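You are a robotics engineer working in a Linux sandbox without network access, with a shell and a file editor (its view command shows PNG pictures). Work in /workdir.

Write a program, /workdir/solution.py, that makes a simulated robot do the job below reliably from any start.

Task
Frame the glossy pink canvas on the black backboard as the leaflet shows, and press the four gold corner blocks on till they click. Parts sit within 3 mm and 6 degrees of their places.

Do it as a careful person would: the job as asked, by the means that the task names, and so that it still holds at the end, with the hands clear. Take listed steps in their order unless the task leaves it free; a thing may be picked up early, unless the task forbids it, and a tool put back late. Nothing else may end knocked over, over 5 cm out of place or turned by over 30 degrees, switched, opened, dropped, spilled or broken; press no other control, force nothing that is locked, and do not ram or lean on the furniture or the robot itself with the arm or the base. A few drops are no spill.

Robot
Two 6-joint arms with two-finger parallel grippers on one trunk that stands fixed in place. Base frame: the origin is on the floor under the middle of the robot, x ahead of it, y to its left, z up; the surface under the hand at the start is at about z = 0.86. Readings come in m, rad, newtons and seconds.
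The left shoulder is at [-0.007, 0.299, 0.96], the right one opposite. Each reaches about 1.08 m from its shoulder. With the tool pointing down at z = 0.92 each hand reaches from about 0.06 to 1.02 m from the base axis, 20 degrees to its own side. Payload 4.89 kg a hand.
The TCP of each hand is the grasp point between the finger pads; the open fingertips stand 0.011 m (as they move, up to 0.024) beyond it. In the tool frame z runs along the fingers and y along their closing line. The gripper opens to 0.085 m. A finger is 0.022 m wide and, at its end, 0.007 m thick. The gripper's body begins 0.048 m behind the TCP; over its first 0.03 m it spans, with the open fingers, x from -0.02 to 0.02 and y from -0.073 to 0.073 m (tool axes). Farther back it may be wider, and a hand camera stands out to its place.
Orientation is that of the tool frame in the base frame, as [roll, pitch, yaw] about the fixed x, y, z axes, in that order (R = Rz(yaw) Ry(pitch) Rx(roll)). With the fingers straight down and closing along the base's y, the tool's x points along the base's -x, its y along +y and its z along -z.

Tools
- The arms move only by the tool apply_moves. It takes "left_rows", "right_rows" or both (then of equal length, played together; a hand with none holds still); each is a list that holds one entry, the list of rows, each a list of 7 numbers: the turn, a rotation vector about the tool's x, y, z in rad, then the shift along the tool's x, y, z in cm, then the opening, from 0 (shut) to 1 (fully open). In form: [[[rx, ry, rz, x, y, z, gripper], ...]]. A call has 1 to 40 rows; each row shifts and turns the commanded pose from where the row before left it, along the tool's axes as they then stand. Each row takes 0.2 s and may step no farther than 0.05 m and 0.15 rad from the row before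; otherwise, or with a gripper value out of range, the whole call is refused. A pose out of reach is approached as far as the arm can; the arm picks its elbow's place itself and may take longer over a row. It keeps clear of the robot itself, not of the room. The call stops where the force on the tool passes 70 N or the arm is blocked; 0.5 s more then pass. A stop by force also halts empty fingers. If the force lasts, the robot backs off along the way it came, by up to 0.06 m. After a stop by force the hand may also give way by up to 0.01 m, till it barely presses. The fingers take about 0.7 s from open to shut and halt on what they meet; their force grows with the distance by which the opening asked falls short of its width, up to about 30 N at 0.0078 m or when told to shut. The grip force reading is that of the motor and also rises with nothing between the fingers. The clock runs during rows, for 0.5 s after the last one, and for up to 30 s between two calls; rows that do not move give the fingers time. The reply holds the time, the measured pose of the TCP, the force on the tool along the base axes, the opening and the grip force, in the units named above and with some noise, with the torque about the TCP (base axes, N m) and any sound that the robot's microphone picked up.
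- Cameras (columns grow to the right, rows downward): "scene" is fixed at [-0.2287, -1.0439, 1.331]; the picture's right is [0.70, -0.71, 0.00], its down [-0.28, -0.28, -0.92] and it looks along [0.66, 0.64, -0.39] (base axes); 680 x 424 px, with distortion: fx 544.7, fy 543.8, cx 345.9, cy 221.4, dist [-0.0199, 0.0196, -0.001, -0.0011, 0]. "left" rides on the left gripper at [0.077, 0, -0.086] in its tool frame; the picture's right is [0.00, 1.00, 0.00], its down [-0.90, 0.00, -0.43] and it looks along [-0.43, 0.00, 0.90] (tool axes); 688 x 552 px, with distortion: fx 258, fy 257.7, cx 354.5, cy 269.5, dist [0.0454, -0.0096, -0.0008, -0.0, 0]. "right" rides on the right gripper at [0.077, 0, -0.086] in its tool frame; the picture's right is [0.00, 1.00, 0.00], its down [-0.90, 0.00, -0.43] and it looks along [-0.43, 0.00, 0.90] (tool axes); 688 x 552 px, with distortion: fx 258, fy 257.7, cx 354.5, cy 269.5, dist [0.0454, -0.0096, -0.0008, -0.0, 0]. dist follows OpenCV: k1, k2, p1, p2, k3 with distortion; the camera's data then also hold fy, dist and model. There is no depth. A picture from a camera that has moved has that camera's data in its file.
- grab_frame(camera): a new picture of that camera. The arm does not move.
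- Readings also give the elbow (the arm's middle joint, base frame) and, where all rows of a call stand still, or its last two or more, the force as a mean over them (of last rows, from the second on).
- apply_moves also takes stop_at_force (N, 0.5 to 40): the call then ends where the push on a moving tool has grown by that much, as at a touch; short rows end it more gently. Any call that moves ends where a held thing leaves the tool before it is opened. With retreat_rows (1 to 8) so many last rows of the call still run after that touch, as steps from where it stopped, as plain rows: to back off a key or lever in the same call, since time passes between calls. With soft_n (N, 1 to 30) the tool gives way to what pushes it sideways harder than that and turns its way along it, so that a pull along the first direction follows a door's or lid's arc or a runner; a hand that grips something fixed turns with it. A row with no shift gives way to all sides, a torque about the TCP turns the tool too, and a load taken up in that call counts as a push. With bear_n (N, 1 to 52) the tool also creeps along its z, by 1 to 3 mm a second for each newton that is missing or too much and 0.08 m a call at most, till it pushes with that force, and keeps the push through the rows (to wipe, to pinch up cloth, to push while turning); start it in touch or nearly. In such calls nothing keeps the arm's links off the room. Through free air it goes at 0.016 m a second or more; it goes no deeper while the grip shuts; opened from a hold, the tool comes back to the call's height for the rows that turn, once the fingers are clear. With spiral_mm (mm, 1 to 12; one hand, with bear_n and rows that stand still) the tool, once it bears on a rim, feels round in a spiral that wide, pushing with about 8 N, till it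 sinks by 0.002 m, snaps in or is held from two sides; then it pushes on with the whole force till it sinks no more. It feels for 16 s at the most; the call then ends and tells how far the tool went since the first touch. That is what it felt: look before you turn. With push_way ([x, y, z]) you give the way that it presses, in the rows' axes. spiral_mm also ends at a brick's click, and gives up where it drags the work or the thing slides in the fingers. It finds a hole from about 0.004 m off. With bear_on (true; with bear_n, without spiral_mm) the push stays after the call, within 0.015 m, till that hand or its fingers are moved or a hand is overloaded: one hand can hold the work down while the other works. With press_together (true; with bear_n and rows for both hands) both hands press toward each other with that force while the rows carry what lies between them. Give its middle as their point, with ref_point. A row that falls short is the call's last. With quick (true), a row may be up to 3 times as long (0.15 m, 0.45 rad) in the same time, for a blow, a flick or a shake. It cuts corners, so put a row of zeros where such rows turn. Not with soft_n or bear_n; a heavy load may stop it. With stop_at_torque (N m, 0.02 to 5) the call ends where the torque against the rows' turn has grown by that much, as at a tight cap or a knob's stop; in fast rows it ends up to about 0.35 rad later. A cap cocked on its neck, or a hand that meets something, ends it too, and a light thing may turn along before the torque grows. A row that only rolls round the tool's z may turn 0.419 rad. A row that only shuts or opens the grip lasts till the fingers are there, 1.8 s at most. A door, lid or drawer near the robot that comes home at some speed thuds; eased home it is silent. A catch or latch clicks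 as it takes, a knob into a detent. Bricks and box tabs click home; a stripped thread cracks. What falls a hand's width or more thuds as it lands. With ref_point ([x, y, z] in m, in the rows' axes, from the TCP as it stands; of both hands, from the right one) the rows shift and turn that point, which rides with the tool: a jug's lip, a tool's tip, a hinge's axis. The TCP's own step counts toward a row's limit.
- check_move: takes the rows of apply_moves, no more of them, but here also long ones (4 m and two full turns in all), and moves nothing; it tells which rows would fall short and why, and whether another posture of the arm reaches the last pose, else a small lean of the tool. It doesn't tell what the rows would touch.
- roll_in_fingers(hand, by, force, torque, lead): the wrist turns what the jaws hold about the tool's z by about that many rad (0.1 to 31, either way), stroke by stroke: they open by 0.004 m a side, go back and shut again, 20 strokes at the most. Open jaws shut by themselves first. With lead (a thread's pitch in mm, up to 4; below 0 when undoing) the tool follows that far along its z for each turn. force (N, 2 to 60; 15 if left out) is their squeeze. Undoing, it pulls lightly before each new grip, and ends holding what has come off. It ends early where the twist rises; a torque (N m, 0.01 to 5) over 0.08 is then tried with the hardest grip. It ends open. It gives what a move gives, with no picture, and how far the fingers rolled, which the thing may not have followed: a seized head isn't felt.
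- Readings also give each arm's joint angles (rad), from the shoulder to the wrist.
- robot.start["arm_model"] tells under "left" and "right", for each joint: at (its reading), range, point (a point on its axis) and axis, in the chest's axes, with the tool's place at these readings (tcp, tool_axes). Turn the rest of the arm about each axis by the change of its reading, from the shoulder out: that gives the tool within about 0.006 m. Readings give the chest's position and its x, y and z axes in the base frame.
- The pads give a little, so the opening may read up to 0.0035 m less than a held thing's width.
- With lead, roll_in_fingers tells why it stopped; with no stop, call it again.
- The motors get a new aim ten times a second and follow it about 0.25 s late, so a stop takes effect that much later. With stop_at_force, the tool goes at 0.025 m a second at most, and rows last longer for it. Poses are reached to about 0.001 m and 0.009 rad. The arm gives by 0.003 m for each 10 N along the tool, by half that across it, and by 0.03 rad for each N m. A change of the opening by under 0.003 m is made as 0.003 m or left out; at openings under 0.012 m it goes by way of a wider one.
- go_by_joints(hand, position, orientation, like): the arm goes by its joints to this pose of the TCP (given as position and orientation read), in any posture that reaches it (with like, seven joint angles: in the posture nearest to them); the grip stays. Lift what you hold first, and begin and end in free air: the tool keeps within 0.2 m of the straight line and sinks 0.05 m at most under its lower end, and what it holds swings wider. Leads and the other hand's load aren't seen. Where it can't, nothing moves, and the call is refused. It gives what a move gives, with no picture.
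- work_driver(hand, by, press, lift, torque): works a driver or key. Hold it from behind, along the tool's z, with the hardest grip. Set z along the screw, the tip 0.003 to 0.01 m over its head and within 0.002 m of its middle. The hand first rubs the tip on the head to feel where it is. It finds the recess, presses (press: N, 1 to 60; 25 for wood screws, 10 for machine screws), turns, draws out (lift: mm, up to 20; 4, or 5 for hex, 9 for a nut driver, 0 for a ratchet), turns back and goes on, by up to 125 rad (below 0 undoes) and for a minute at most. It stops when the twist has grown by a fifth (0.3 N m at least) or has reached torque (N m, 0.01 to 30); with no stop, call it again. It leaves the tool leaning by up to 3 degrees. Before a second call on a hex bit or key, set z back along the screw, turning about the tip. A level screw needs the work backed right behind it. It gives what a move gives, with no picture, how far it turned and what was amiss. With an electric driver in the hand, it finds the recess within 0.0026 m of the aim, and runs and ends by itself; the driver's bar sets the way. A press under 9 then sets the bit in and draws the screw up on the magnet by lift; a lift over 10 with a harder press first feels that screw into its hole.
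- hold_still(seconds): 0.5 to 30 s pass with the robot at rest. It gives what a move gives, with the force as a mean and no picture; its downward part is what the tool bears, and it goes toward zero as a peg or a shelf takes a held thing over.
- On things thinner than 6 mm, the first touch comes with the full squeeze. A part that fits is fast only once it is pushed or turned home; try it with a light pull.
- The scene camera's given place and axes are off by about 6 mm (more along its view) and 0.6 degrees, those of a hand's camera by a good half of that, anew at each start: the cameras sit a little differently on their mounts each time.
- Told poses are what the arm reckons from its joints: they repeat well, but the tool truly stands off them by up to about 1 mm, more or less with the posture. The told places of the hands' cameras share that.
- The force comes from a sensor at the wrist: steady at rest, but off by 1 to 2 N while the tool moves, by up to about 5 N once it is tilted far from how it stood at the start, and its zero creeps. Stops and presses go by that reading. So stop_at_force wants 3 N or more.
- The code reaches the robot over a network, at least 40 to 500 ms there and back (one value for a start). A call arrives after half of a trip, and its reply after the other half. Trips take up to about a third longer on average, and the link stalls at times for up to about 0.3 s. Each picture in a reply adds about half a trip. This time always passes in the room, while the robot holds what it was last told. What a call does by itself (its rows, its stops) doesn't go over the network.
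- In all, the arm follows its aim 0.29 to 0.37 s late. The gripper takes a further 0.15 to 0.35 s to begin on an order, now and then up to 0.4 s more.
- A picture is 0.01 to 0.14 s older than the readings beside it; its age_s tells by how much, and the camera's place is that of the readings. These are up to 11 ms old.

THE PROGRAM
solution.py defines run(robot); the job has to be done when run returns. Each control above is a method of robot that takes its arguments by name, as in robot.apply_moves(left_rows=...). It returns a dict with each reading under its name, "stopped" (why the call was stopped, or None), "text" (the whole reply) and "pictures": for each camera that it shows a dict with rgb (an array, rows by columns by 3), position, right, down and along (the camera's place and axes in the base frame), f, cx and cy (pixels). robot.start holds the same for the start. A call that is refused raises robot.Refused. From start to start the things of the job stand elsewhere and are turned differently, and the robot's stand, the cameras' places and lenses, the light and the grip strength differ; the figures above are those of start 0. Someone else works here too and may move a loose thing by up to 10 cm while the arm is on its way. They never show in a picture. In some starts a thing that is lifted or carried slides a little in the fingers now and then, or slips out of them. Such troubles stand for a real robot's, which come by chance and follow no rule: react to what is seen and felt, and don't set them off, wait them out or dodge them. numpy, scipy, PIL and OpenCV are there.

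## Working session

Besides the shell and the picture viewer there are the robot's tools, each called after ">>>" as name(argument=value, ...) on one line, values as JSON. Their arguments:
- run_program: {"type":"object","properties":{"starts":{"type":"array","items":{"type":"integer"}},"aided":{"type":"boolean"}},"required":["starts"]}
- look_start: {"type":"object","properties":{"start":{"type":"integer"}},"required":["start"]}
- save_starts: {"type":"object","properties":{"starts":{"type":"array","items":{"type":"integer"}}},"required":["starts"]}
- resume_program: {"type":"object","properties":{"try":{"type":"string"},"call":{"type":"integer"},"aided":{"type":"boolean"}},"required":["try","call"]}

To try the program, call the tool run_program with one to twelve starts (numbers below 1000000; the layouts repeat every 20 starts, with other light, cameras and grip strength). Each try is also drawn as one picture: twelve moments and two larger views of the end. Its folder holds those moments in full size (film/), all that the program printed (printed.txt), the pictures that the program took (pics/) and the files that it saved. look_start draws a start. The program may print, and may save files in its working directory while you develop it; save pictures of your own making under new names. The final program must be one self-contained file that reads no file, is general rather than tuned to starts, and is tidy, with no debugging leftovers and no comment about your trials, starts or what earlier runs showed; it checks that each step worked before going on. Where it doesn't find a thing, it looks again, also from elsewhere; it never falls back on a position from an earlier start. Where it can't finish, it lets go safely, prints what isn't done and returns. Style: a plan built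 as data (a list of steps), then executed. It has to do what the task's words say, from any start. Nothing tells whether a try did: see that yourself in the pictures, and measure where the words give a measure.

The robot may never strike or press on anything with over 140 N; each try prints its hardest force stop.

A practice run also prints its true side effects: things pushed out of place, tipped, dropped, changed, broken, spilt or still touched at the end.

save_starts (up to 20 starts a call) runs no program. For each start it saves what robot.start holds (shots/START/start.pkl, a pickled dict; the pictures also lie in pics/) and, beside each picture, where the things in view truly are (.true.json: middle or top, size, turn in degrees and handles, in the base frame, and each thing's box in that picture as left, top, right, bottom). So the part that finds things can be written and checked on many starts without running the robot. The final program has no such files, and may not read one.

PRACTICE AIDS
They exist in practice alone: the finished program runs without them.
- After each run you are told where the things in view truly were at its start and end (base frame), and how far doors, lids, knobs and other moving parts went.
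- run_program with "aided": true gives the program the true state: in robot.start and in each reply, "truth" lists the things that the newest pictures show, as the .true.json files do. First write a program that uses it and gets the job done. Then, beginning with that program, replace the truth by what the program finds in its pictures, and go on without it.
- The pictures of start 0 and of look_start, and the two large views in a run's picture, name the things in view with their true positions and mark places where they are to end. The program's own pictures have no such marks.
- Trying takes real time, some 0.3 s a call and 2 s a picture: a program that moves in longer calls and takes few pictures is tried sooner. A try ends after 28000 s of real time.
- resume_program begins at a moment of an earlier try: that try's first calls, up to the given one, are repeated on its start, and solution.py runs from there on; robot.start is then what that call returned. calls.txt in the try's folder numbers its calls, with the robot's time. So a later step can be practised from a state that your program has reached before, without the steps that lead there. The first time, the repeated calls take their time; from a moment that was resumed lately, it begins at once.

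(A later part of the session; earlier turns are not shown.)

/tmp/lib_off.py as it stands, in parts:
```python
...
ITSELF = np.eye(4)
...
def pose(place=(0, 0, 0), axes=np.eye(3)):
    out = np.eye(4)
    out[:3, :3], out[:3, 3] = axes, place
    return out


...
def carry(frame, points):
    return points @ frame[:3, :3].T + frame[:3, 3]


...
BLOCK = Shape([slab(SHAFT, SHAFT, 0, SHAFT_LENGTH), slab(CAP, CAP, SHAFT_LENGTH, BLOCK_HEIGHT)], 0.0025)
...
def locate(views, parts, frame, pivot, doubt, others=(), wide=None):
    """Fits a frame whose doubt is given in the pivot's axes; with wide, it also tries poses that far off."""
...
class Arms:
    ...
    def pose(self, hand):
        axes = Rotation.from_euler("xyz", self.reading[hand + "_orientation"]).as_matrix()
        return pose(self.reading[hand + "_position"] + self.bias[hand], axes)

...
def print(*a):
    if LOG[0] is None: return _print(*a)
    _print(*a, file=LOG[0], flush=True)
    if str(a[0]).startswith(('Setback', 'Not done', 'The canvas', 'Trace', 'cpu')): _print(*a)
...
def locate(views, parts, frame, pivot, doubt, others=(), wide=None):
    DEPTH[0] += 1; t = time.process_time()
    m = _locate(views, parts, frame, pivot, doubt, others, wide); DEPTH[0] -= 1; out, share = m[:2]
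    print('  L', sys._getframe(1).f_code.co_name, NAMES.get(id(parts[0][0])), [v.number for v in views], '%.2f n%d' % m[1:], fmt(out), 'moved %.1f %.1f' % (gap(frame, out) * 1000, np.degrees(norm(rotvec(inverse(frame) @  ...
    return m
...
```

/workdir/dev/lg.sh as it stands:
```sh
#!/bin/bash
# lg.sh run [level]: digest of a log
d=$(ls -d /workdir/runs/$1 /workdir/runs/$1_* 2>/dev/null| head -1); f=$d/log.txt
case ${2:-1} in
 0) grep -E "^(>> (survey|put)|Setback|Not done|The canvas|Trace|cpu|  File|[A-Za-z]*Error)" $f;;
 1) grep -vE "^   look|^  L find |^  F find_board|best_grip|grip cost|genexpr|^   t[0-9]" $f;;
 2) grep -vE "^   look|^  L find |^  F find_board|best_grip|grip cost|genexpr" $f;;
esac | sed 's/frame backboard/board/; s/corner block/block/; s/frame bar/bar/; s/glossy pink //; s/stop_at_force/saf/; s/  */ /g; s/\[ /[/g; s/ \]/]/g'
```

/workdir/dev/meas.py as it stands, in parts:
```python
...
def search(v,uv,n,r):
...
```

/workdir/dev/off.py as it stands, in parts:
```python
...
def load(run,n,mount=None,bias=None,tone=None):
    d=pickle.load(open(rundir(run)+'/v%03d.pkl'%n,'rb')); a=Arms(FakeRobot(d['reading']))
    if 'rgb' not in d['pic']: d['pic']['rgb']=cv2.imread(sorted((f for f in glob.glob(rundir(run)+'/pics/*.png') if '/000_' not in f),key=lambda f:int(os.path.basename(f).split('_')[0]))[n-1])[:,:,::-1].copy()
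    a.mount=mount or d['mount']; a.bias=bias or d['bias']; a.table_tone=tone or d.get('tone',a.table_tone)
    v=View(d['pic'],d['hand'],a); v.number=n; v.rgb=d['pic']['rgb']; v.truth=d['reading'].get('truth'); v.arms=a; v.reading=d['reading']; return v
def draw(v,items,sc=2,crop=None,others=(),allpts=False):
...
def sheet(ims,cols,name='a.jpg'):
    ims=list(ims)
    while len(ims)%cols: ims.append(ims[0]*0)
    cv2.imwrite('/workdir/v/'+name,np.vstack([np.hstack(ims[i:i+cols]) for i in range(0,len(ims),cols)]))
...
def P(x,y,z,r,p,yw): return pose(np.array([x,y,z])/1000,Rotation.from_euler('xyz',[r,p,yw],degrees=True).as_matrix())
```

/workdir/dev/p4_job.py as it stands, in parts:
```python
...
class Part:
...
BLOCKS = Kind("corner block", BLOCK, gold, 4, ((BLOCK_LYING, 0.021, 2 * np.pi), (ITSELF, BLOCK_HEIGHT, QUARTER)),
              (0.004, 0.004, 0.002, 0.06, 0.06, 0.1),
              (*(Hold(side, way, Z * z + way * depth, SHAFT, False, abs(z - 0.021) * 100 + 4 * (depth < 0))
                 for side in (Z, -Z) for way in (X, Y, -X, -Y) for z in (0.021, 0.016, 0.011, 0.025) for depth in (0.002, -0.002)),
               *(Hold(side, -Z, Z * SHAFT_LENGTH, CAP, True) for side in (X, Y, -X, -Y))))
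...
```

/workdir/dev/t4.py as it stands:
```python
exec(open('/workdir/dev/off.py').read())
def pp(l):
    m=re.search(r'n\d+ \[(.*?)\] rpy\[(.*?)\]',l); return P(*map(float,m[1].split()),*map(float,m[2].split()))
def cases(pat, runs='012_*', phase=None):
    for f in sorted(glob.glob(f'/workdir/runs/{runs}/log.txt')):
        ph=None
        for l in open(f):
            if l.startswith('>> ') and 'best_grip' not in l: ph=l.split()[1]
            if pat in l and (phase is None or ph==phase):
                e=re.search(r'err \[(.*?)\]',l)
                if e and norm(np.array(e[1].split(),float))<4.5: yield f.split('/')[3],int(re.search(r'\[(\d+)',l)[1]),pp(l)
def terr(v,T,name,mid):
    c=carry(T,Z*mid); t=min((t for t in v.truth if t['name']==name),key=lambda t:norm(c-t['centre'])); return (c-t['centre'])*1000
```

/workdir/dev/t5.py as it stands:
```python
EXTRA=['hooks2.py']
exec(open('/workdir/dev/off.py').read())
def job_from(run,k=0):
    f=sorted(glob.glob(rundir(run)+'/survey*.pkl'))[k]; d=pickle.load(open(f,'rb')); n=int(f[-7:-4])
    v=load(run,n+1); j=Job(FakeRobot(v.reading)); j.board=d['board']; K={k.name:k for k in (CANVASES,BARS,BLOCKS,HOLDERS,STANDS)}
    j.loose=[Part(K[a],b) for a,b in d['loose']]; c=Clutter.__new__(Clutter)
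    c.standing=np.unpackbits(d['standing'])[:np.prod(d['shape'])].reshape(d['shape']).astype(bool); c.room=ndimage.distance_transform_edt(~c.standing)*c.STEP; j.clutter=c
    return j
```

>>> run_program(starts=[2,4,6,8,3,11], aided=true)

```text
start 2: the program ran to its end; ended at 697 s after 327 calls; force stops 0; side effects: none; picture: runs/014_start2/film.png
truly, at the start (base frame, m): frame backboard middle [0.457, -0.106, 0.876], turned -92.0 degrees; glossy pink canvas middle [0.427, 0.12, 0.899], turned -87.0 degrees; frame bar middle [0.48, -0.247, 0.883], turned -6.0 degrees; frame bar middle [0.502, -0.296, 0.883], turned 4.0 degrees; frame bar middle [0.441, -0.342, 0.883], turned 1.0 degrees; frame bar middle [0.45, -0.406, 0.883], turned -1.0 degrees; corner block middle [0.491, 0.345, 0.873], turned 59.0 degrees; corner block middle [0.473, 0.269, 0.873], turned 124.0 degrees; corner block middle [0.649, -0.123, 0.873], turned -27.0 degrees; corner block middle [0.72, 0.033, 0.873], turned 62.0 degrees; corner block holder middle [0.567, 0.14, 0.87], turned -90.0 degrees; stir stick middle [0.648, 0.227, 0.937], turned -35.0 degrees; stir stick middle [0.654, 0.276, 0.937], turned -157.0 degrees; dust pick middle [0.655, 0.08, 0.865], turned 94.0 degrees; stir stick middle [0.693, 0.247, 0.937], turned 82.0 degrees; stick pot middle [0.665, 0.25, 0.895], turned 90.0 degrees
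truly, at the end (base frame, m): frame backboard middle [0.458, -0.107, 0.876], turned -92.0 degrees; glossy pink canvas middle [0.458, -0.106, 0.892], turned -92.0 degrees; frame bar middle [0.367, -0.104, 0.892], turned 88.0 degrees; frame bar middle [0.461, -0.016, 0.892], turned -2.0 degrees; frame bar middle [0.549, -0.11, 0.892], turned 88.0 degrees; frame bar middle [0.454, -0.198, 0.892], turned -2.0 degrees; corner block middle [0.364, -0.194, 0.898], turned 88.0 degrees; corner block middle [0.546, -0.201, 0.898], turned 179.0 degrees; corner block middle [0.552, -0.019, 0.898], turned 178.0 degrees; corner block middle [0.37, -0.012, 0.898], turned 88.0 degrees; alcohol spray bottle trigger middle [0.67, 0.391, 1.04], turned to -0.0 degrees (shut 0.0, open 20.0); framing leaflet middle [0.485, -0.665, 0.993], turned -101.0 degrees; alcohol spray bottle middle [0.66, 0.42, 0.972], turned 110.0 degrees; stir stick middle [0.654, 0.276, 0.937], turned -157.0 degrees; painting block middle [0.427, 0.12, 0.875], turned -87.0 degrees; stir stick middle [0.693, 0.247, 0.937], turned 82.0 degrees
truly, parts that move: brush case lid turns from 0 (shut) to 105 (open) degrees: -0 at the start, -0 to -0 on the way, -0 at the end; alcohol spray bottle trigger turns from 0 (shut) to 20 (open) degrees: -0 at the start, -0 to -0 on the way, -0 at the end; heat gun switch slides from 0 (shut) to 12 (open) mm: 0 at the start, 0 to 0 on the way, 0 at the end
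The canvas is framed and the four corner blocks have clicked.
cpu 130 calls 327 looks 115

start 4: the program ran to its end; ended at 780 s after 329 calls; force stops 0; side effects: none; picture: runs/014_start4/film.png
truly, at the start (base frame, m): frame backboard middle [0.405, -0.147, 0.876], turned -88.0 degrees; glossy pink canvas middle [0.388, 0.065, 0.899], turned -90.0 degrees; frame bar middle [0.45, -0.287, 0.883], turned 7.0 degrees; frame bar middle [0.454, -0.344, 0.883], turned -7.0 degrees; frame bar middle [0.457, -0.421, 0.883], turned 10.0 degrees; frame bar middle [0.402, -0.476, 0.883], turned 179.0 degrees; corner block middle [0.656, -0.022, 0.873], turned 80.0 degrees; corner block middle [0.413, 0.258, 0.873], turned -178.0 degrees; corner block middle [0.335, 0.215, 0.873], turned -164.0 degrees; corner block middle [0.58, -0.123, 0.873], turned -62.0 degrees; painting block middle [0.388, 0.065, 0.875], turned -90.0 degrees; corner block holder middle [0.517, 0.09, 0.87], turned -90.0 degrees; dust pick middle [0.605, 0.03, 0.865], turned 94.0 degrees; stir stick middle [0.604, 0.226, 0.937], turned -157.0 degrees; stick pot middle [0.615, 0.2, 0.895], turned 90.0 degrees; alcohol spray bottle trigger middle [0.62, 0.341, 1.04], turned to -0.0 degrees (shut 0.0, open 20.0)
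truly, at the end (base frame, m): frame backboard middle [0.405, -0.148, 0.876], turned -88.0 degrees; glossy pink canvas middle [0.404, -0.148, 0.892], turned -88.0 degrees; frame bar middle [0.496, -0.145, 0.892], turned -88.0 degrees; frame bar middle [0.401, -0.057, 0.892], turned 2.0 degrees; frame bar middle [0.314, -0.152, 0.892], turned -87.0 degrees; frame bar middle [0.408, -0.238, 0.892], turned -178.0 degrees; corner block middle [0.31, -0.06, 0.898], turned -87.0 degrees; corner block middle [0.317, -0.242, 0.898], turned 92.0 degrees; corner block middle [0.499, -0.235, 0.898], turned -179.0 degrees; corner block middle [0.492, -0.053, 0.898], turned -178.0 degrees; alcohol spray bottle trigger middle [0.62, 0.341, 1.04], turned to -0.0 degrees (shut 0.0, open 20.0); alcohol spray bottle middle [0.61, 0.37, 0.972], turned 110.0 degrees; stir stick middle [0.604, 0.226, 0.937], turned -157.0 degrees; framing leaflet middle [0.428, -0.732, 0.993], turned -104.0 degrees; stir stick middle [0.643, 0.197, 0.937], turned 82.0 degrees; brush case lid middle [0.686, -0.497, 0.898], turned to -0.0 degrees (shut 0.0, open 105.0)
truly, parts that move: alcohol spray bottle trigger turns from 0 (shut) to 20 (open) degrees: -0 at the start, -0 to -0 on the way, -0 at the end; brush case lid turns from 0 (shut) to 105 (open) degrees: -0 at the start, -0 to -0 on the way, -0 at the end; heat gun switch slides from 0 (shut) to 12 (open) mm: 0 at the start, 0 to 0 on the way, 0 at the end
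The canvas is framed and the four corner blocks have clicked.
cpu 152 calls 329 looks 117

start 6: the program ran to its end; ended at 751 s after 361 calls; force stops 0; side effects: none; picture: runs/014_start6/film.png
truly, at the start (base frame, m): frame backboard middle [0.5, -0.146, 0.876], turned -176.0 degrees; glossy pink canvas middle [0.463, 0.065, 0.899], turned -99.0 degrees; frame bar middle [0.52, -0.301, 0.883], turned 1.0 degrees; frame bar middle [0.494, -0.347, 0.883], turned 2.0 degrees; frame bar middle [0.49, -0.394, 0.883], turned 1.0 degrees; frame bar middle [0.565, -0.443, 0.883], turned 177.0 degrees; corner block middle [0.733, 0.118, 0.873], turned -3.0 degrees; corner block middle [0.458, 0.225, 0.873], turned 23.0 degrees; corner block middle [0.75, -0.002, 0.877], turned -123.0 degrees; corner block middle [0.695, -0.12, 0.873], turned -74.0 degrees; painting block middle [0.463, 0.065, 0.875], turned -99.0 degrees; brush case lid middle [0.786, -0.497, 0.898], turned to -0.0 degrees (shut 0.0, open 105.0); brush case middle [0.792, -0.496, 0.874], turned 109.0 degrees; corner block holder middle [0.617, 0.09, 0.87], turned -90.0 degrees; framing leaflet middle [0.527, -0.717, 0.993], turned -103.0 degrees; stir stick middle [0.698, 0.177, 0.937], turned -35.0 degrees
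truly, at the end (base frame, m): frame backboard middle [0.501, -0.146, 0.876], turned -176.0 degrees; glossy pink canvas middle [0.501, -0.146, 0.892], turned -86.0 degrees; frame bar middle [0.41, -0.152, 0.892], turned -86.0 degrees; frame bar middle [0.591, -0.14, 0.892], turned -86.0 degrees; frame bar middle [0.495, -0.055, 0.892], turned 4.0 degrees; frame bar middle [0.507, -0.237, 0.892], turned -176.0 degrees; corner block middle [0.404, -0.061, 0.898], turned 93.0 degrees; corner block middle [0.416, -0.243, 0.898], turned 93.0 degrees; corner block middle [0.585, -0.049, 0.898], turned -177.0 degrees; corner block middle [0.597, -0.231, 0.898], turned -177.0 degrees; alcohol spray bottle trigger middle [0.72, 0.341, 1.04], turned to -0.0 degrees (shut 0.0, open 20.0); framing leaflet middle [0.527, -0.717, 0.993], turned -103.0 degrees; alcohol spray bottle middle [0.71, 0.37, 0.972], turned 110.0 degrees
truly, parts that move: brush case lid turns from 0 (shut) to 105 (open) degrees: -0 at the start, -0 to -0 on the way, -0 at the end; alcohol spray bottle trigger turns from 0 (shut) to 20 (open) degrees: -0 at the start, -0 to -0 on the way, -0 at the end; heat gun switch slides from 0 (shut) to 12 (open) mm: 0 at the start, 0 to 0 on the way, 0 at the end
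Setback while trying to set the far right block: the fingers did not close on the corner block.
The canvas is framed and the four corner blocks have clicked.
cpu 139 calls 361 looks 135

start 8: the program ran to its end; ended at 799 s after 360 calls; force stops 0; side effects: none; picture: runs/014_start8/film.png
truly, at the start (base frame, m): frame backboard middle [0.407, 0.014, 0.876], turned 1.0 degrees; glossy pink canvas middle [0.377, 0.23, 0.899], turned -94.0 degrees; frame bar middle [0.601, -0.016, 0.883], turned -90.0 degrees; frame bar middle [0.428, -0.206, 0.883], turned 12.0 degrees; frame bar middle [0.397, -0.145, 0.883], turned 178.0 degrees; frame bar middle [0.396, -0.279, 0.883], turned 12.0 degrees; corner block middle [0.618, 0.172, 0.879], turned -144.0 degrees; corner block middle [0.53, 0.396, 0.873], turned -47.0 degrees; corner block middle [0.631, 0.238, 0.879], turned -158.0 degrees; corner block middle [0.515, 0.342, 0.878], turned 102.0 degrees; stir stick middle [0.598, 0.327, 0.937], turned -35.0 degrees; alcohol spray bottle trigger middle [0.62, 0.491, 1.04], turned to -0.0 degrees (shut 0.0, open 20.0); stir stick middle [0.604, 0.376, 0.937], turned -157.0 degrees; stir stick middle [0.643, 0.347, 0.937], turned 82.0 degrees; corner block holder middle [0.517, 0.24, 0.87], turned -90.0 degrees; stick pot middle [0.615, 0.35, 0.895], turned 90.0 degrees
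truly, at the end (base frame, m): frame backboard middle [0.408, 0.014, 0.876], turned 1.0 degrees; glossy pink canvas middle [0.408, 0.014, 0.892], turned -89.0 degrees; frame bar middle [0.409, -0.077, 0.892], turned 1.0 degrees; frame bar middle [0.499, 0.015, 0.892], turned -89.0 degrees; frame bar middle [0.317, 0.012, 0.892], turned 91.0 degrees; frame bar middle [0.406, 0.105, 0.892], turned 1.0 degrees; corner block middle [0.318, -0.079, 0.898], turned 91.0 degrees; corner block middle [0.497, 0.106, 0.898], turned -88.0 degrees; corner block middle [0.5, -0.076, 0.898], turned -179.0 degrees; corner block middle [0.315, 0.103, 0.898], turned 91.0 degrees; framing leaflet middle [0.419, -0.58, 0.993], turned -104.0 degrees; alcohol spray bottle trigger middle [0.62, 0.491, 1.04], turned to -0.0 degrees (shut 0.0, open 20.0); stir stick middle [0.604, 0.376, 0.937], turned -157.0 degrees; stir stick middle [0.598, 0.327, 0.937], turned -35.0 degrees; alcohol spray bottle middle [0.61, 0.52, 0.972], turned 110.0 degrees; painting block middle [0.377, 0.23, 0.875], turned -94.0 degrees
truly, parts that move: alcohol spray bottle trigger turns from 0 (shut) to 20 (open) degrees: -0 at the start, -0 to -0 on the way, -0 at the end; brush case lid turns from 0 (shut) to 105 (open) degrees: -0 at the start, -0 to -0 on the way, -0 at the end
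Setback while trying to set the far bar: the bar has slipped out.
The canvas is framed and the four corner blocks have clicked.
cpu 153 calls 360 looks 135

start 3: the program ran to its end; ended at 750 s after 327 calls; force stops 0; side effects: none; picture: runs/014_start3/film.png
truly, at the start (base frame, m): frame backboard middle [0.459, -0.148, 0.876], turned -87.0 degrees; glossy pink canvas middle [0.426, 0.057, 0.899], turned -88.0 degrees; frame bar middle [0.477, -0.294, 0.883], turned -5.0 degrees; frame bar middle [0.465, -0.343, 0.883], turned 2.0 degrees; frame bar middle [0.468, -0.389, 0.883], turned 6.0 degrees; frame bar middle [0.484, -0.446, 0.883], turned 4.0 degrees; corner block middle [0.62, -0.01, 0.873], turned 42.0 degrees; corner block middle [0.452, 0.167, 0.873], turned -29.0 degrees; corner block middle [0.594, -0.09, 0.873], turned 164.0 degrees; corner block middle [0.622, -0.223, 0.873], turned 89.0 degrees; painting block middle [0.426, 0.057, 0.875], turned -88.0 degrees; framing leaflet middle [0.478, -0.732, 0.993], turned -104.0 degrees; brush case lid middle [0.736, -0.497, 0.898], turned to -0.0 degrees (shut 0.0, open 105.0); corner block holder middle [0.567, 0.09, 0.87], turned -90.0 degrees; brush case middle [0.742, -0.496, 0.874], turned 109.0 degrees; stir stick middle [0.648, 0.177, 0.937], turned -35.0 degrees
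truly, at the end (base frame, m): frame backboard middle [0.458, -0.149, 0.876], turned -88.0 degrees; glossy pink canvas middle [0.459, -0.149, 0.892], turned -88.0 degrees; frame bar middle [0.454, -0.058, 0.892], turned 3.0 degrees; frame bar middle [0.549, -0.146, 0.892], turned -87.0 degrees; frame bar middle [0.367, -0.153, 0.892], turned 92.0 degrees; frame bar middle [0.462, -0.24, 0.892], turned 3.0 degrees; corner block middle [0.545, -0.054, 0.898], turned -177.0 degrees; corner block middle [0.371, -0.244, 0.898], turned 2.0 degrees; corner block middle [0.363, -0.062, 0.898], turned -87.0 degrees; corner block middle [0.553, -0.236, 0.898], turned 3.0 degrees; framing leaflet middle [0.478, -0.732, 0.993], turned -104.0 degrees; stir stick middle [0.648, 0.177, 0.937], turned -35.0 degrees
truly, parts that move: brush case lid turns from 0 (shut) to 105 (open) degrees: -0 at the start, -0 to -0 on the way, -0 at the end; alcohol spray bottle trigger turns from 0 (shut) to 20 (open) degrees: -0 at the start, -0 to -0 on the way, -0 at the end; heat gun switch slides from 0 (shut) to 12 (open) mm: 0 at the start, 0 to 0 on the way, 0 at the end
The canvas is framed and the four corner blocks have clicked.
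cpu 163 calls 327 looks 116

start 11: the program ran to its end; ended at 729 s after 331 calls; force stops 0; side effects: none; picture: runs/014_start11/film.png
truly, at the start (base frame, m): frame backboard middle [0.554, -0.065, 0.876], turned -91.0 degrees; glossy pink canvas middle [0.545, 0.146, 0.899], turned -80.0 degrees; frame bar middle [0.59, -0.203, 0.883], turned -4.0 degrees; frame bar middle [0.518, -0.245, 0.883], turned 179.0 degrees; frame bar middle [0.53, -0.296, 0.883], turned -3.0 degrees; frame bar middle [0.586, -0.368, 0.883], turned -2.0 degrees; corner block middle [0.596, 0.401, 0.873], turned 153.0 degrees; corner block middle [0.759, 0.02, 0.873], turned 60.0 degrees; corner block middle [0.466, 0.33, 0.873], turned -179.0 degrees; corner block middle [0.715, 0.096, 0.873], turned 144.0 degrees; painting block middle [0.545, 0.146, 0.875], turned -80.0 degrees; corner block holder middle [0.666, 0.19, 0.87], turned -91.0 degrees; stir stick middle [0.748, 0.277, 0.937], turned -35.0 degrees; stir stick middle [0.754, 0.326, 0.937], turned -157.0 degrees; stir stick middle [0.793, 0.297, 0.937], turned 82.0 degrees; dust pick middle [0.755, 0.13, 0.865], turned 94.0 degrees
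truly, at the end (base frame, m): frame backboard middle [0.554, -0.065, 0.876], turned -92.0 degrees; glossy pink canvas middle [0.555, -0.066, 0.892], turned -92.0 degrees; frame bar middle [0.645, -0.068, 0.892], turned 88.0 degrees; frame bar middle [0.557, 0.026, 0.892], turned 178.0 degrees; frame bar middle [0.463, -0.063, 0.892], turned 88.0 degrees; frame bar middle [0.551, -0.156, 0.892], turned -2.0 degrees; corner block middle [0.643, -0.159, 0.898], turned 178.0 degrees; corner block middle [0.648, 0.023, 0.898], turned -2.0 degrees; corner block middle [0.461, -0.154, 0.898], turned 88.0 degrees; corner block middle [0.466, 0.028, 0.898], turned 88.0 degrees; framing leaflet middle [0.567, -0.628, 0.993], turned -105.0 degrees; alcohol spray bottle trigger middle [0.77, 0.441, 1.04], turned to -0.0 degrees (shut 0.0, open 20.0); painting block middle [0.545, 0.146, 0.875], turned -80.0 degrees
truly, parts that move: alcohol spray bottle trigger turns from 0 (shut) to 20 (open) degrees: -0 at the start, -0 to -0 on the way, -0 at the end; brush case lid turns from 0 (shut) to 105 (open) degrees: -0 at the start, -0 to -0 on the way, -0 at the end; heat gun switch slides from 0 (shut) to 12 (open) mm: 0 at the start, 0 to 0 on the way, 0 at the end
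The canvas is framed and the four corner blocks have clicked.
cpu 154 calls 331 looks 117
```

View /workdir/runs/014_start4/film.png

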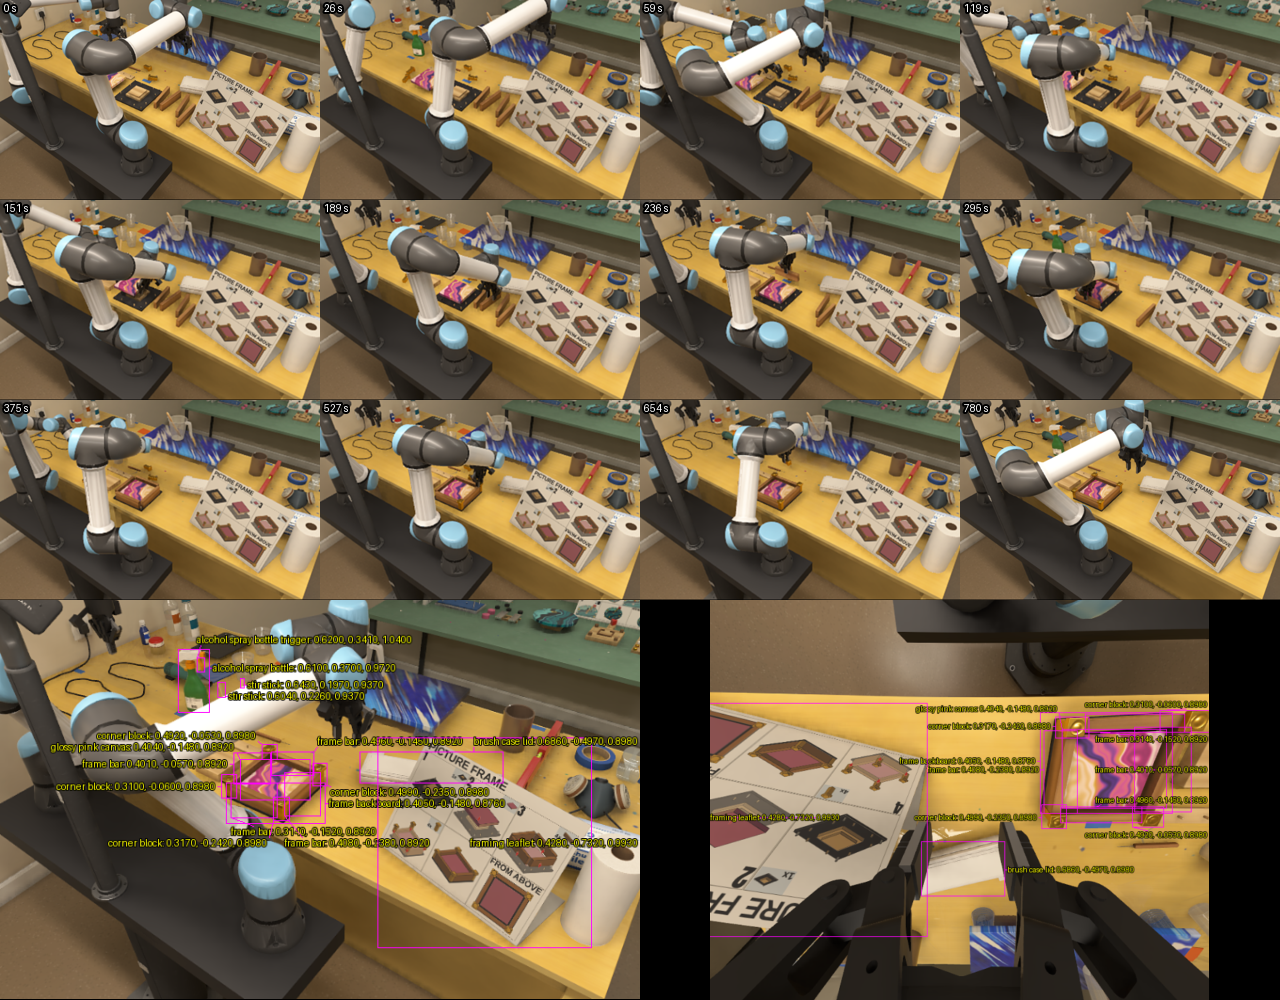

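```bash
cd /workdir; dev/lg.sh 014_start8 2 | grep -B14 -A3 "^Setback" | cut -c1-210; dev/lg.sh 014_start6 2 | grep -B12 -A1 "^Setback" | cut -c1-210; grep -h "grip cost" runs/014_start6/log.txt | sed 's/  */ /g' | tail -22
```

```text
 L regard bar [44] 0.93 n87 [506.2 14.5 932.2] rpy[-0.1 -0.6 -89.2] moved 4.0 0.5 err [1.2 -0.2 1.2] T -89.0 1
 F sight_board board [44] 0.73 n112 [407.7 12.8 859.8] rpy[0.1 -0. 0.8] err [0.7 -0.2 -0.2] T 1.0 0
 L sight_board board [44] 0.74 n106 [407.8 12.8 859.8] rpy[0.2 -0.1 0.7] moved 0.1 0.1 err [0.7 -0.2 -0.2] T 1.0 0
 t225 c106 r [503.6 10. 999.4] e[0.2 0.3 0.2] F[0.1, -0.6, -0.2] op 17.9
 t229 c107 r [503.8 10. 948.2] e[0.4 0.3 -1.] F[-0.6, -0.1, -0.3] op 17.9 saf
 L regard bar [45] 0.94 n87 [504.2 13.4 884.1] rpy[0.2 -1.2 -89.1] moved 1.7 1.2 err [1.1 -0.1 -0.9] T -89.0 0
 F sight_board board [45] 0.92 n100 [408.1 13.1 859.7] rpy[-0. -0.1 1.] err [1.1 0.1 -0.3] T 1.0 0
 t232 c109 r [499.1 10.4 950.7] e[0.2 0.4 0.3] F[-0.1, -0.5, -0.2] op 17.9 saf
 L regard bar [46] 0.96 n87 [498.9 15.3 886.5] rpy[-0.4 -0.2 -88.9] moved 0.4 0.2 err [1. -0.6 -0.5] T -89.0 1
 F sight_board board [46] 0.92 n110 [408.3 13.2 859.9] rpy[-0.1 -0.1 1.] err [1.3 0.2 -0.1] T 1.0 0
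>> sink right [91. 0. 8.5] rpy[0. 0. 90.] 2 t232 call 110
 t236 c111 r [498.7 9.5 939.6] e[-0.4 -0.2 9.9] F[-0.7, -0.2, 4.1] op 0.0 saf stopped in row 7 
 t239 c112 r [498.7 9.5 939.5] e[0. 0. -0.1] F[-2.1, -1.1, 10.5] op 0.0 bear_n
 t242 c113 r [497.1 8.7 939.5] e[-1.6 -0.8 0.] F[-0.6, 0.7, 2.4] op 0.0 bear_n spiral_mm the right tool went since the first touch: [-0.0016, -0.0009, 0.0001] stopped in row 10 (right hand): the held thing left
Setback while trying to set the far bar: the bar has slipped out.
>> free_hands t242 call 114
 t244 c115 r [497. 7.4 990.] e[0.2 -0. 0.5] F[-0.1, -0.4, 0.9] op 0.0
 t249 c116 r [359.9 -419. 1180.1] e[-0.1 1. 0.1] F[-0.4, -0.1, 0.4] op 0.0
 t390 c198 r [415.7 -242.3 1001.4] e[-0.7 0.3 -9.4] F[-0.1, 0.7, -0.3] op 0.0
>> set_part [91. -91. 8.5] rpy[0. 0. 0.] t390 call 198
>> pick [765.7 -26.2 873.8] rpy[-40.3 84.3 88.4] [91. -91. 8.5] rpy[0. 0. 0.] t390 call 198
 t394 c199 r [359.2 -420.4 1179.3] e[-0.8 -0.4 -0.7] F[0.3, 0.4, 0.4] op 0.0
 t399 c200 l [743.5 0.8 986.2] e[-0.3 -0.5 -0.1] F[0.2, 0.1, 0.3] op 35.6
 L sight block [77] 0.51 n104 [766.2 -25.6 870.9] rpy[-33.3 81.3 94.8] moved 3.1 3.3 err [-1.3 -1.5 -2.5] T -123.0 82
 t402 c202 l [750.3 -5.6 935.2] e[-0.1 -0.2 0.] F[0.1, 0.1, -0.2] op 35.6
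 L sight block [77, 78] 0.49 n208 [766.5 -25.9 868.4] rpy[-34.2 79.8 93.6] moved 2.5 1.5 err [-1. -1.7 -4.4] T -123.0 82
 t403 c204 l [751. -6.4 923.6] e[-0.2 -0.2 0.4] F[-0.1, 0.0, -0.2] op 35.6
 t406 c205 l [752.8 -7.9 895.1] e[0.2 -0. 1.8] F[0.7, -0.8, 3.5] op 35.6 saf
 t408 c206 l [753.1 -7.3 895.6] e[0.3 0.6 0.5] F[-0.3, 0.7, 6.8] op 24.8
 t410 c207 l [753.5 -8.2 898.4] e[0.4 -0.9 2.8] F[0.1, -0.3, -0.4] op 34.4
Setback while trying to set the far right block: the fingers did not close on the block.
>> free_hands t410 call 207
 grip cost 1.8 left [467.2 229.3 893.6] rpy[-180. -8.6 -157.1] [0.002 0. 0.021] 0.016 0.0s
 grip cost 5.9 left [ 696.7 -123.7 894. ] rpy[180. 5.7 105.4] [0.002 0. 0.021] 0.016 0.1s
 grip cost 5.8 left [750.8 -7.4 897.1] rpy[180. 7.1 128.8] [0.002 0. 0.021] 0.016 0.1s
 grip cost 12.6 left [738.2 111.1 893.1] rpy[162.8 5.6 177.9] [0.002 0. 0.021] 0.016 0.2s
 grip cost 5.8 left [750.8 -7.4 897.1] rpy[180. 7.1 128.8] [0.002 0. 0.021] 0.016 0.1s
 grip cost 5.8 left [750.8 -7.4 897.1] rpy[180. 7.1 128.8] [0.002 0. 0.021] 0.016 0.1s
 grip cost 6.1 left [752.2 -7.6 895.3] rpy[-180. 4.2 128.4] [0.002 0. 0.021] 0.016 0.1s
 grip cost 5.5 left [ 694.3 -129.1 893.8] rpy[171.4 -4.9 105.2] [0.002 0. 0.021] 0.016 0.1s
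 grip cost 8.1 left [758.5 -18.6 892.2] rpy[171.4 4.5 127.7] [0.002 0. 0.011] 0.016 0.1s
 grip cost 22.4 left [747.9 110.6 892.7] rpy[162.8 5.8 177.7] [0.002 0. 0.011] 0.016 0.5s
 grip cost 5.5 left [ 694.3 -129.1 893.8] rpy[171.4 -4.9 105.2] [0.002 0. 0.021] 0.016 0.1s
 grip cost 5.5 left [ 694.3 -129.1 893.8] rpy[171.4 -4.9 105.2] [0.002 0. 0.021] 0.016 0.1s
 grip cost 5.9 left [ 696.8 -124.2 894.3] rpy[180. 5.5 106.2] [0.002 0. 0.021] 0.016 0.1s
 grip cost 8.0 right [758.5 -18.6 892.2] rpy[171.4 4.5 127.7] [0.002 0. 0.011] 0.016 0.2s
 grip cost 22.4 left [747.9 110.6 892.7] rpy[162.8 5.8 177.7] [0.002 0. 0.011] 0.016 0.7s
 grip cost 8.0 right [758.5 -18.6 892.2] rpy[171.4 4.5 127.7] [0.002 0. 0.011] 0.016 0.1s
 grip cost 8.0 right [758.5 -18.6 892.2] rpy[171.4 4.5 127.7] [0.002 0. 0.011] 0.016 0.1s
 grip cost 8.0 right [759.4 -17.9 892.7] rpy[171.4 4.1 129.9] [0.002 0. 0.011] 0.016 0.1s
 grip cost 22.4 left [747.9 110.6 892.7] rpy[162.8 5.8 177.7] [0.002 0. 0.011] 0.016 0.6s
 grip cost 22.4 left [747.9 110.6 892.7] rpy[162.8 5.8 177.7] [0.002 0. 0.011] 0.016 0.7s
 grip cost 22.4 left [747.9 110.6 892.7] rpy[162.8 5.8 177.7] [0.002 0. 0.011] 0.016 0.3s
 grip cost 21.2 left [748.3 110.5 891.4] rpy[162.8 4.5 176.7] [0.002 0. 0.011] 0.016 0.3s
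```

```bash
cd /workdir/dev; grep -E "L sight corner" ../runs/014_start6/log.txt | sed 's/  */ /g' | cut -c1-150; cat > /tmp/a.py <<'E'
exec(open('/workdir/dev/off.py').read())
ims=[]
for n,T in ((77,P(766.2,-25.6,870.9,-33.3,81.3,94.8)),(78,P(766.5,-25.9,868.4,-34.2,79.8,93.6))):
    v=load('014_start6',n)
    ims.append(draw(v,[(BLOCK,T)],5,crop=(carry(T,Z*.028),140,140)))
sheet(ims,2)
E
python3 /tmp/a.py
```

```text
 L sight corner block [65] 0.72 n111 [483.4 236.2 868.9] rpy[ 10.3 81.3 -146.6] moved 0.9 1.4 err [-0.6 0.2 0.1] T 23.0 84
 L sight corner block [65, 66] 0.68 n212 [482.9 236.2 863.8] rpy[ 11.7 79.9 -145. ] moved 5.1 1.5 err [-0.9 0.1 -4.3] T 23.0 84
 L sight corner block [77] 0.51 n104 [766.2 -25.6 870.9] rpy[-33.3 81.3 94.8] moved 3.1 3.3 err [-1.3 -1.5 -2.5] T -123.0 82
 L sight corner block [77, 78] 0.49 n208 [766.5 -25.9 868.4] rpy[-34.2 79.8 93.6] moved 2.5 1.5 err [-1. -1.7 -4.4] T -123.0 82
 L sight corner block [97] 0.69 n110 [ 703.2 -146.7 870.3] rpy[-26.5 83.3 79.5] moved 0.6 2.5 err [0.4 0.5 0.3] T -74.0 84
 L sight corner block [97, 98] 0.71 n214 [ 703.3 -146.1 869.9] rpy[-11.7 82.7 94.8] moved 0.8 2.0 err [0.3 1. 0.4] T -74.0 84
 L sight corner block [109] 0.78 n109 [770.2 -25.6 869.8] rpy[-36.9 80.8 92.6] moved 1.6 3.9 err [0.1 1.1 0.5] T -52.0 84
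 L sight corner block [109, 110] 0.69 n214 [769.9 -25.9 869.1] rpy[-28.1 81.4 101.1] moved 0.8 1.5 err [-0. 1. -0.1] T -52.0 84
 L sight corner block [121] 0.70 n141 [761.7 116.9 869.3] rpy[ 21.2 82.5 -161.9] moved 1.6 3.5 err [ 0.4 0.5 -0.2] T -3.0 84
 L sight corner block [121, 122] 0.71 n281 [761.7 117.5 867.9] rpy[ 20.9 81.9 -161.7] moved 1.6 0.8 err [ 0.5 0.9 -1.4] T -3.0 84
```

View /workdir/v/a.jpg

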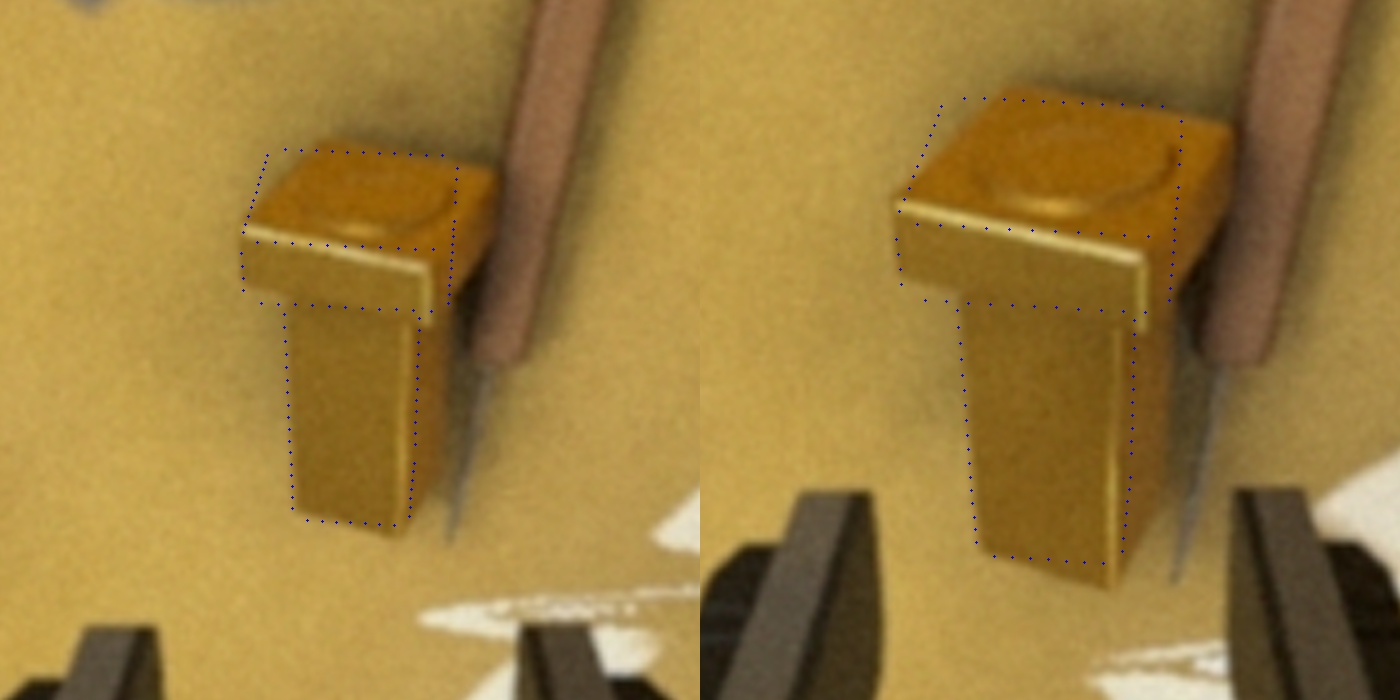

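```bash
cd /workdir/dev; cat > /tmp/a.py <<'E'
exec(open('/workdir/dev/t4.py').read())
D=BLOCKS.doubt
for f in sorted(glob.glob('/workdir/runs/014_*/log.txt')):
    r=f.split('/')[3]
    for l in open(f):
        if l.startswith('>> pick'):
            m=re.search(r'\[(.*?)\] rpy\[(.*?)\]',l); T0=P(*map(float,m[1].split()),*map(float,m[2].split()))
        m=re.search(r'L sight corner block \[(\d+), (\d+)\]',l)
        if m:
            vs=[load(r,int(m[1])),load(r,int(m[2]))]; pv=lambda T:Part(BLOCKS,T).pivot; B=[(BLOCK,ITSELF)]
            def show(m): return '%.2f %s roll%3.0f'%(m.share,'%4.1f %4.1f %4.1f'%tuple(terr(vs[1],m.pose,'corner block',.0285)),np.degrees(np.arcsin(m.pose[2,1])))
            W=(.005,.005,.005,.2,.2,.8)
            a=locate(vs[:1],B,T0,pv(T0),D); b=locate(vs,B,a.pose,pv(a.pose),D)
            t=time.time(); c=locate(vs[:1],B,T0,pv(T0),D,wide=W); d=locate(vs,B,c.pose,pv(c.pose),D,wide=W); t=time.time()-t
            print(r[9:],m[1],'%4.1f'%terr(vs[1],T0,'corner block',.0285)[2],'|',show(a),'|',show(b),'||',show(c),'|',show(d))
E
python3 /tmp/a.py
```

```text
11 67 -1.2 | 0.76  0.5 -0.4  1.1 roll  0 | 0.79 -0.5 -0.4  1.3 roll  1 || 0.76  0.5 -0.4  1.1 roll  0 | 0.79 -0.5 -0.4  1.3 roll  1
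11 79 -1.8 | 0.81  0.7 -0.4 -0.8 roll  0 | 0.75  0.3  0.2  0.4 roll -0 || 0.81  0.7 -0.4 -0.8 roll  0 | 0.75  0.3  0.2  0.4 roll -0
11 91 -0.7 | 0.72 -0.3 -0.6  0.2 roll  0 | 0.74 -0.4 -0.7  1.4 roll  1 || 0.72 -0.3 -0.6  0.2 roll  0 | 0.74 -0.4 -0.7  1.4 roll  1
11 103 -0.1 | 0.77  0.4 -0.6 -0.8 roll  1 | 0.76  0.1 -0.2 -0.3 roll  0 || 0.77  0.4 -0.6 -0.8 roll  1 | 0.76  0.1 -0.2 -0.3 roll  0
2 65 -0.3 | 0.73  0.1  0.9 -0.7 roll  1 | 0.75 -0.2  0.8 -0.4 roll -1 || 0.73  0.1  0.9 -0.7 roll  1 | 0.75 -0.2  0.8 -0.4 roll -1
2 77 -0.1 | 0.83 -0.3  0.5  0.3 roll  1 | 0.87 -0.2  0.1  0.7 roll  1 || 0.83 -0.3  0.5  0.3 roll  1 | 0.87 -0.2  0.1  0.7 roll  1
2 89 -0.1 | 0.77 -0.0  2.0  0.4 roll -3 | 0.80  0.1  1.6 -2.2 roll -2 || 0.77 -0.0  2.0  0.4 roll -3 | 0.80  0.1  1.6 -2.2 roll -2
2 101 -0.4 | 0.76  0.1 -0.6 -0.3 roll  0 | 0.67  0.9 -0.6  1.7 roll  8 || 0.76  0.1 -0.6 -0.3 roll  0 | 0.77  0.4  0.2  0.8 roll -0
3 66  1.5 | 0.79 -0.8  1.1  1.7 roll  1 | 0.79 -0.5  1.4  1.3 roll  1 || 0.79 -0.8  1.1  1.7 roll  1 | 0.79 -0.5  1.4  1.3 roll  1
3 78 -0.2 | 0.85  1.0  1.8  1.3 roll  0 | 0.85  1.1  1.7  1.6 roll -0 || 0.85  1.0  1.8  1.3 roll  0 | 0.85  1.1  1.7  1.6 roll -0
3 90  0.8 | 0.79 -0.6  0.2  1.2 roll -1 | 0.78 -0.7  0.4  1.1 roll -2 || 0.79 -0.6  0.2  1.2 roll -1 | 0.78 -0.7  0.4  1.1 roll -2
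3 102  0.7 | 0.52  1.3  1.5 -0.4 roll -0 | 0.52  1.5  1.1 -0.7 roll  0 || 0.52  1.3  1.5 -0.4 roll -0 | 0.52  1.5  1.1 -0.7 roll  0
4 67  0.1 | 0.80 -0.0 -0.3  0.9 roll  0 | 0.80 -0.6 -0.2  1.7 roll  0 || 0.80 -0.0 -0.3  0.9 roll  0 | 0.80 -0.6 -0.2  1.7 roll  0
4 79 -0.3 | 0.83  0.4 -0.5  0.6 roll -0 | 0.80  0.1 -0.7  0.5 roll -1 || 0.83  0.4 -0.5  0.6 roll -0 | 0.80  0.1 -0.7  0.5 roll -1
4 91 -1.5 | 0.69  0.1  0.7 -1.3 roll -1 | 0.73 -0.2  0.4  0.4 roll  0 || 0.69  0.1  0.7 -1.3 roll -1 | 0.73 -0.2  0.4  0.4 roll  0
4 103  1.2 | 0.65 -0.5 -0.3  0.5 roll -1 | 0.70 -0.4  0.0  0.2 roll -0 || 0.65 -0.5 -0.3  0.5 roll -1 | 0.70 -0.4  0.0  0.2 roll -0
6 65 -0.4 | 0.72 -0.6  0.2  0.2 roll  2 | 0.68 -0.9  0.1 -4.3 roll  2 || 0.72 -0.6  0.2  0.2 roll  2 | 0.68 -0.9  0.1 -4.3 roll  2
6 77 -1.0 | 0.52 -1.3 -1.5 -2.5 roll -5 | 0.49 -1.0 -1.7 -4.4 roll -5 || 0.82 -0.1  1.0  0.8 roll-20 | 0.83 -0.1  1.2  0.8 roll-21
6 97 -0.1 | 0.69  0.4  0.4  0.1 roll -3 | 0.71  0.3  1.0  0.4 roll -1 || 0.69  0.4  0.4  0.1 roll -3 | 0.71  0.3  1.0  0.4 roll -1
6 109 -0.2 | 0.79  0.1  1.2  0.4 roll -6 | 0.68  0.1  0.9 -0.6 roll -4 || 0.79  0.1  1.2  0.4 roll -6 | 0.68  0.1  0.9 -0.6 roll -4
6 121  0.7 | 0.70  0.5  0.5 -0.3 roll  3 | 0.71  0.5  0.9 -1.5 roll  3 || 0.70  0.5  0.5 -0.3 roll  3 | 0.71  0.5  0.9 -1.5 roll  3
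8 85 -2.0 | 0.71  1.2 -0.9 -0.2 roll -0 | 0.72  1.1 -0.8  1.1 roll -0 || 0.71  1.2 -0.9 -0.2 roll -0 | 0.72  1.1 -0.8  1.1 roll -0
8 97 -1.6 | 0.68  0.7 -0.3  0.7 roll  0 | 0.72  0.6 -0.3  1.3 roll -1 || 0.76 -0.5 -0.3  2.9 roll -5 | 0.72 -0.2 -0.3  2.2 roll -2
8 109 -0.8 | 0.76  1.3  0.5 -0.7 roll -5 | 0.74  0.3  0.4  0.2 roll -3 || 0.76  1.3  0.5 -0.7 roll -5 | 0.74  0.3  0.4  0.2 roll -3
8 121 -1.6 | 0.69  0.3 -0.4 -0.4 roll  3 | 0.70  0.2 -0.6 -0.4 roll  4 || 0.79  0.8 -0.1 -1.0 roll -2 | 0.78  1.4 -0.7 -2.8 roll -1
```

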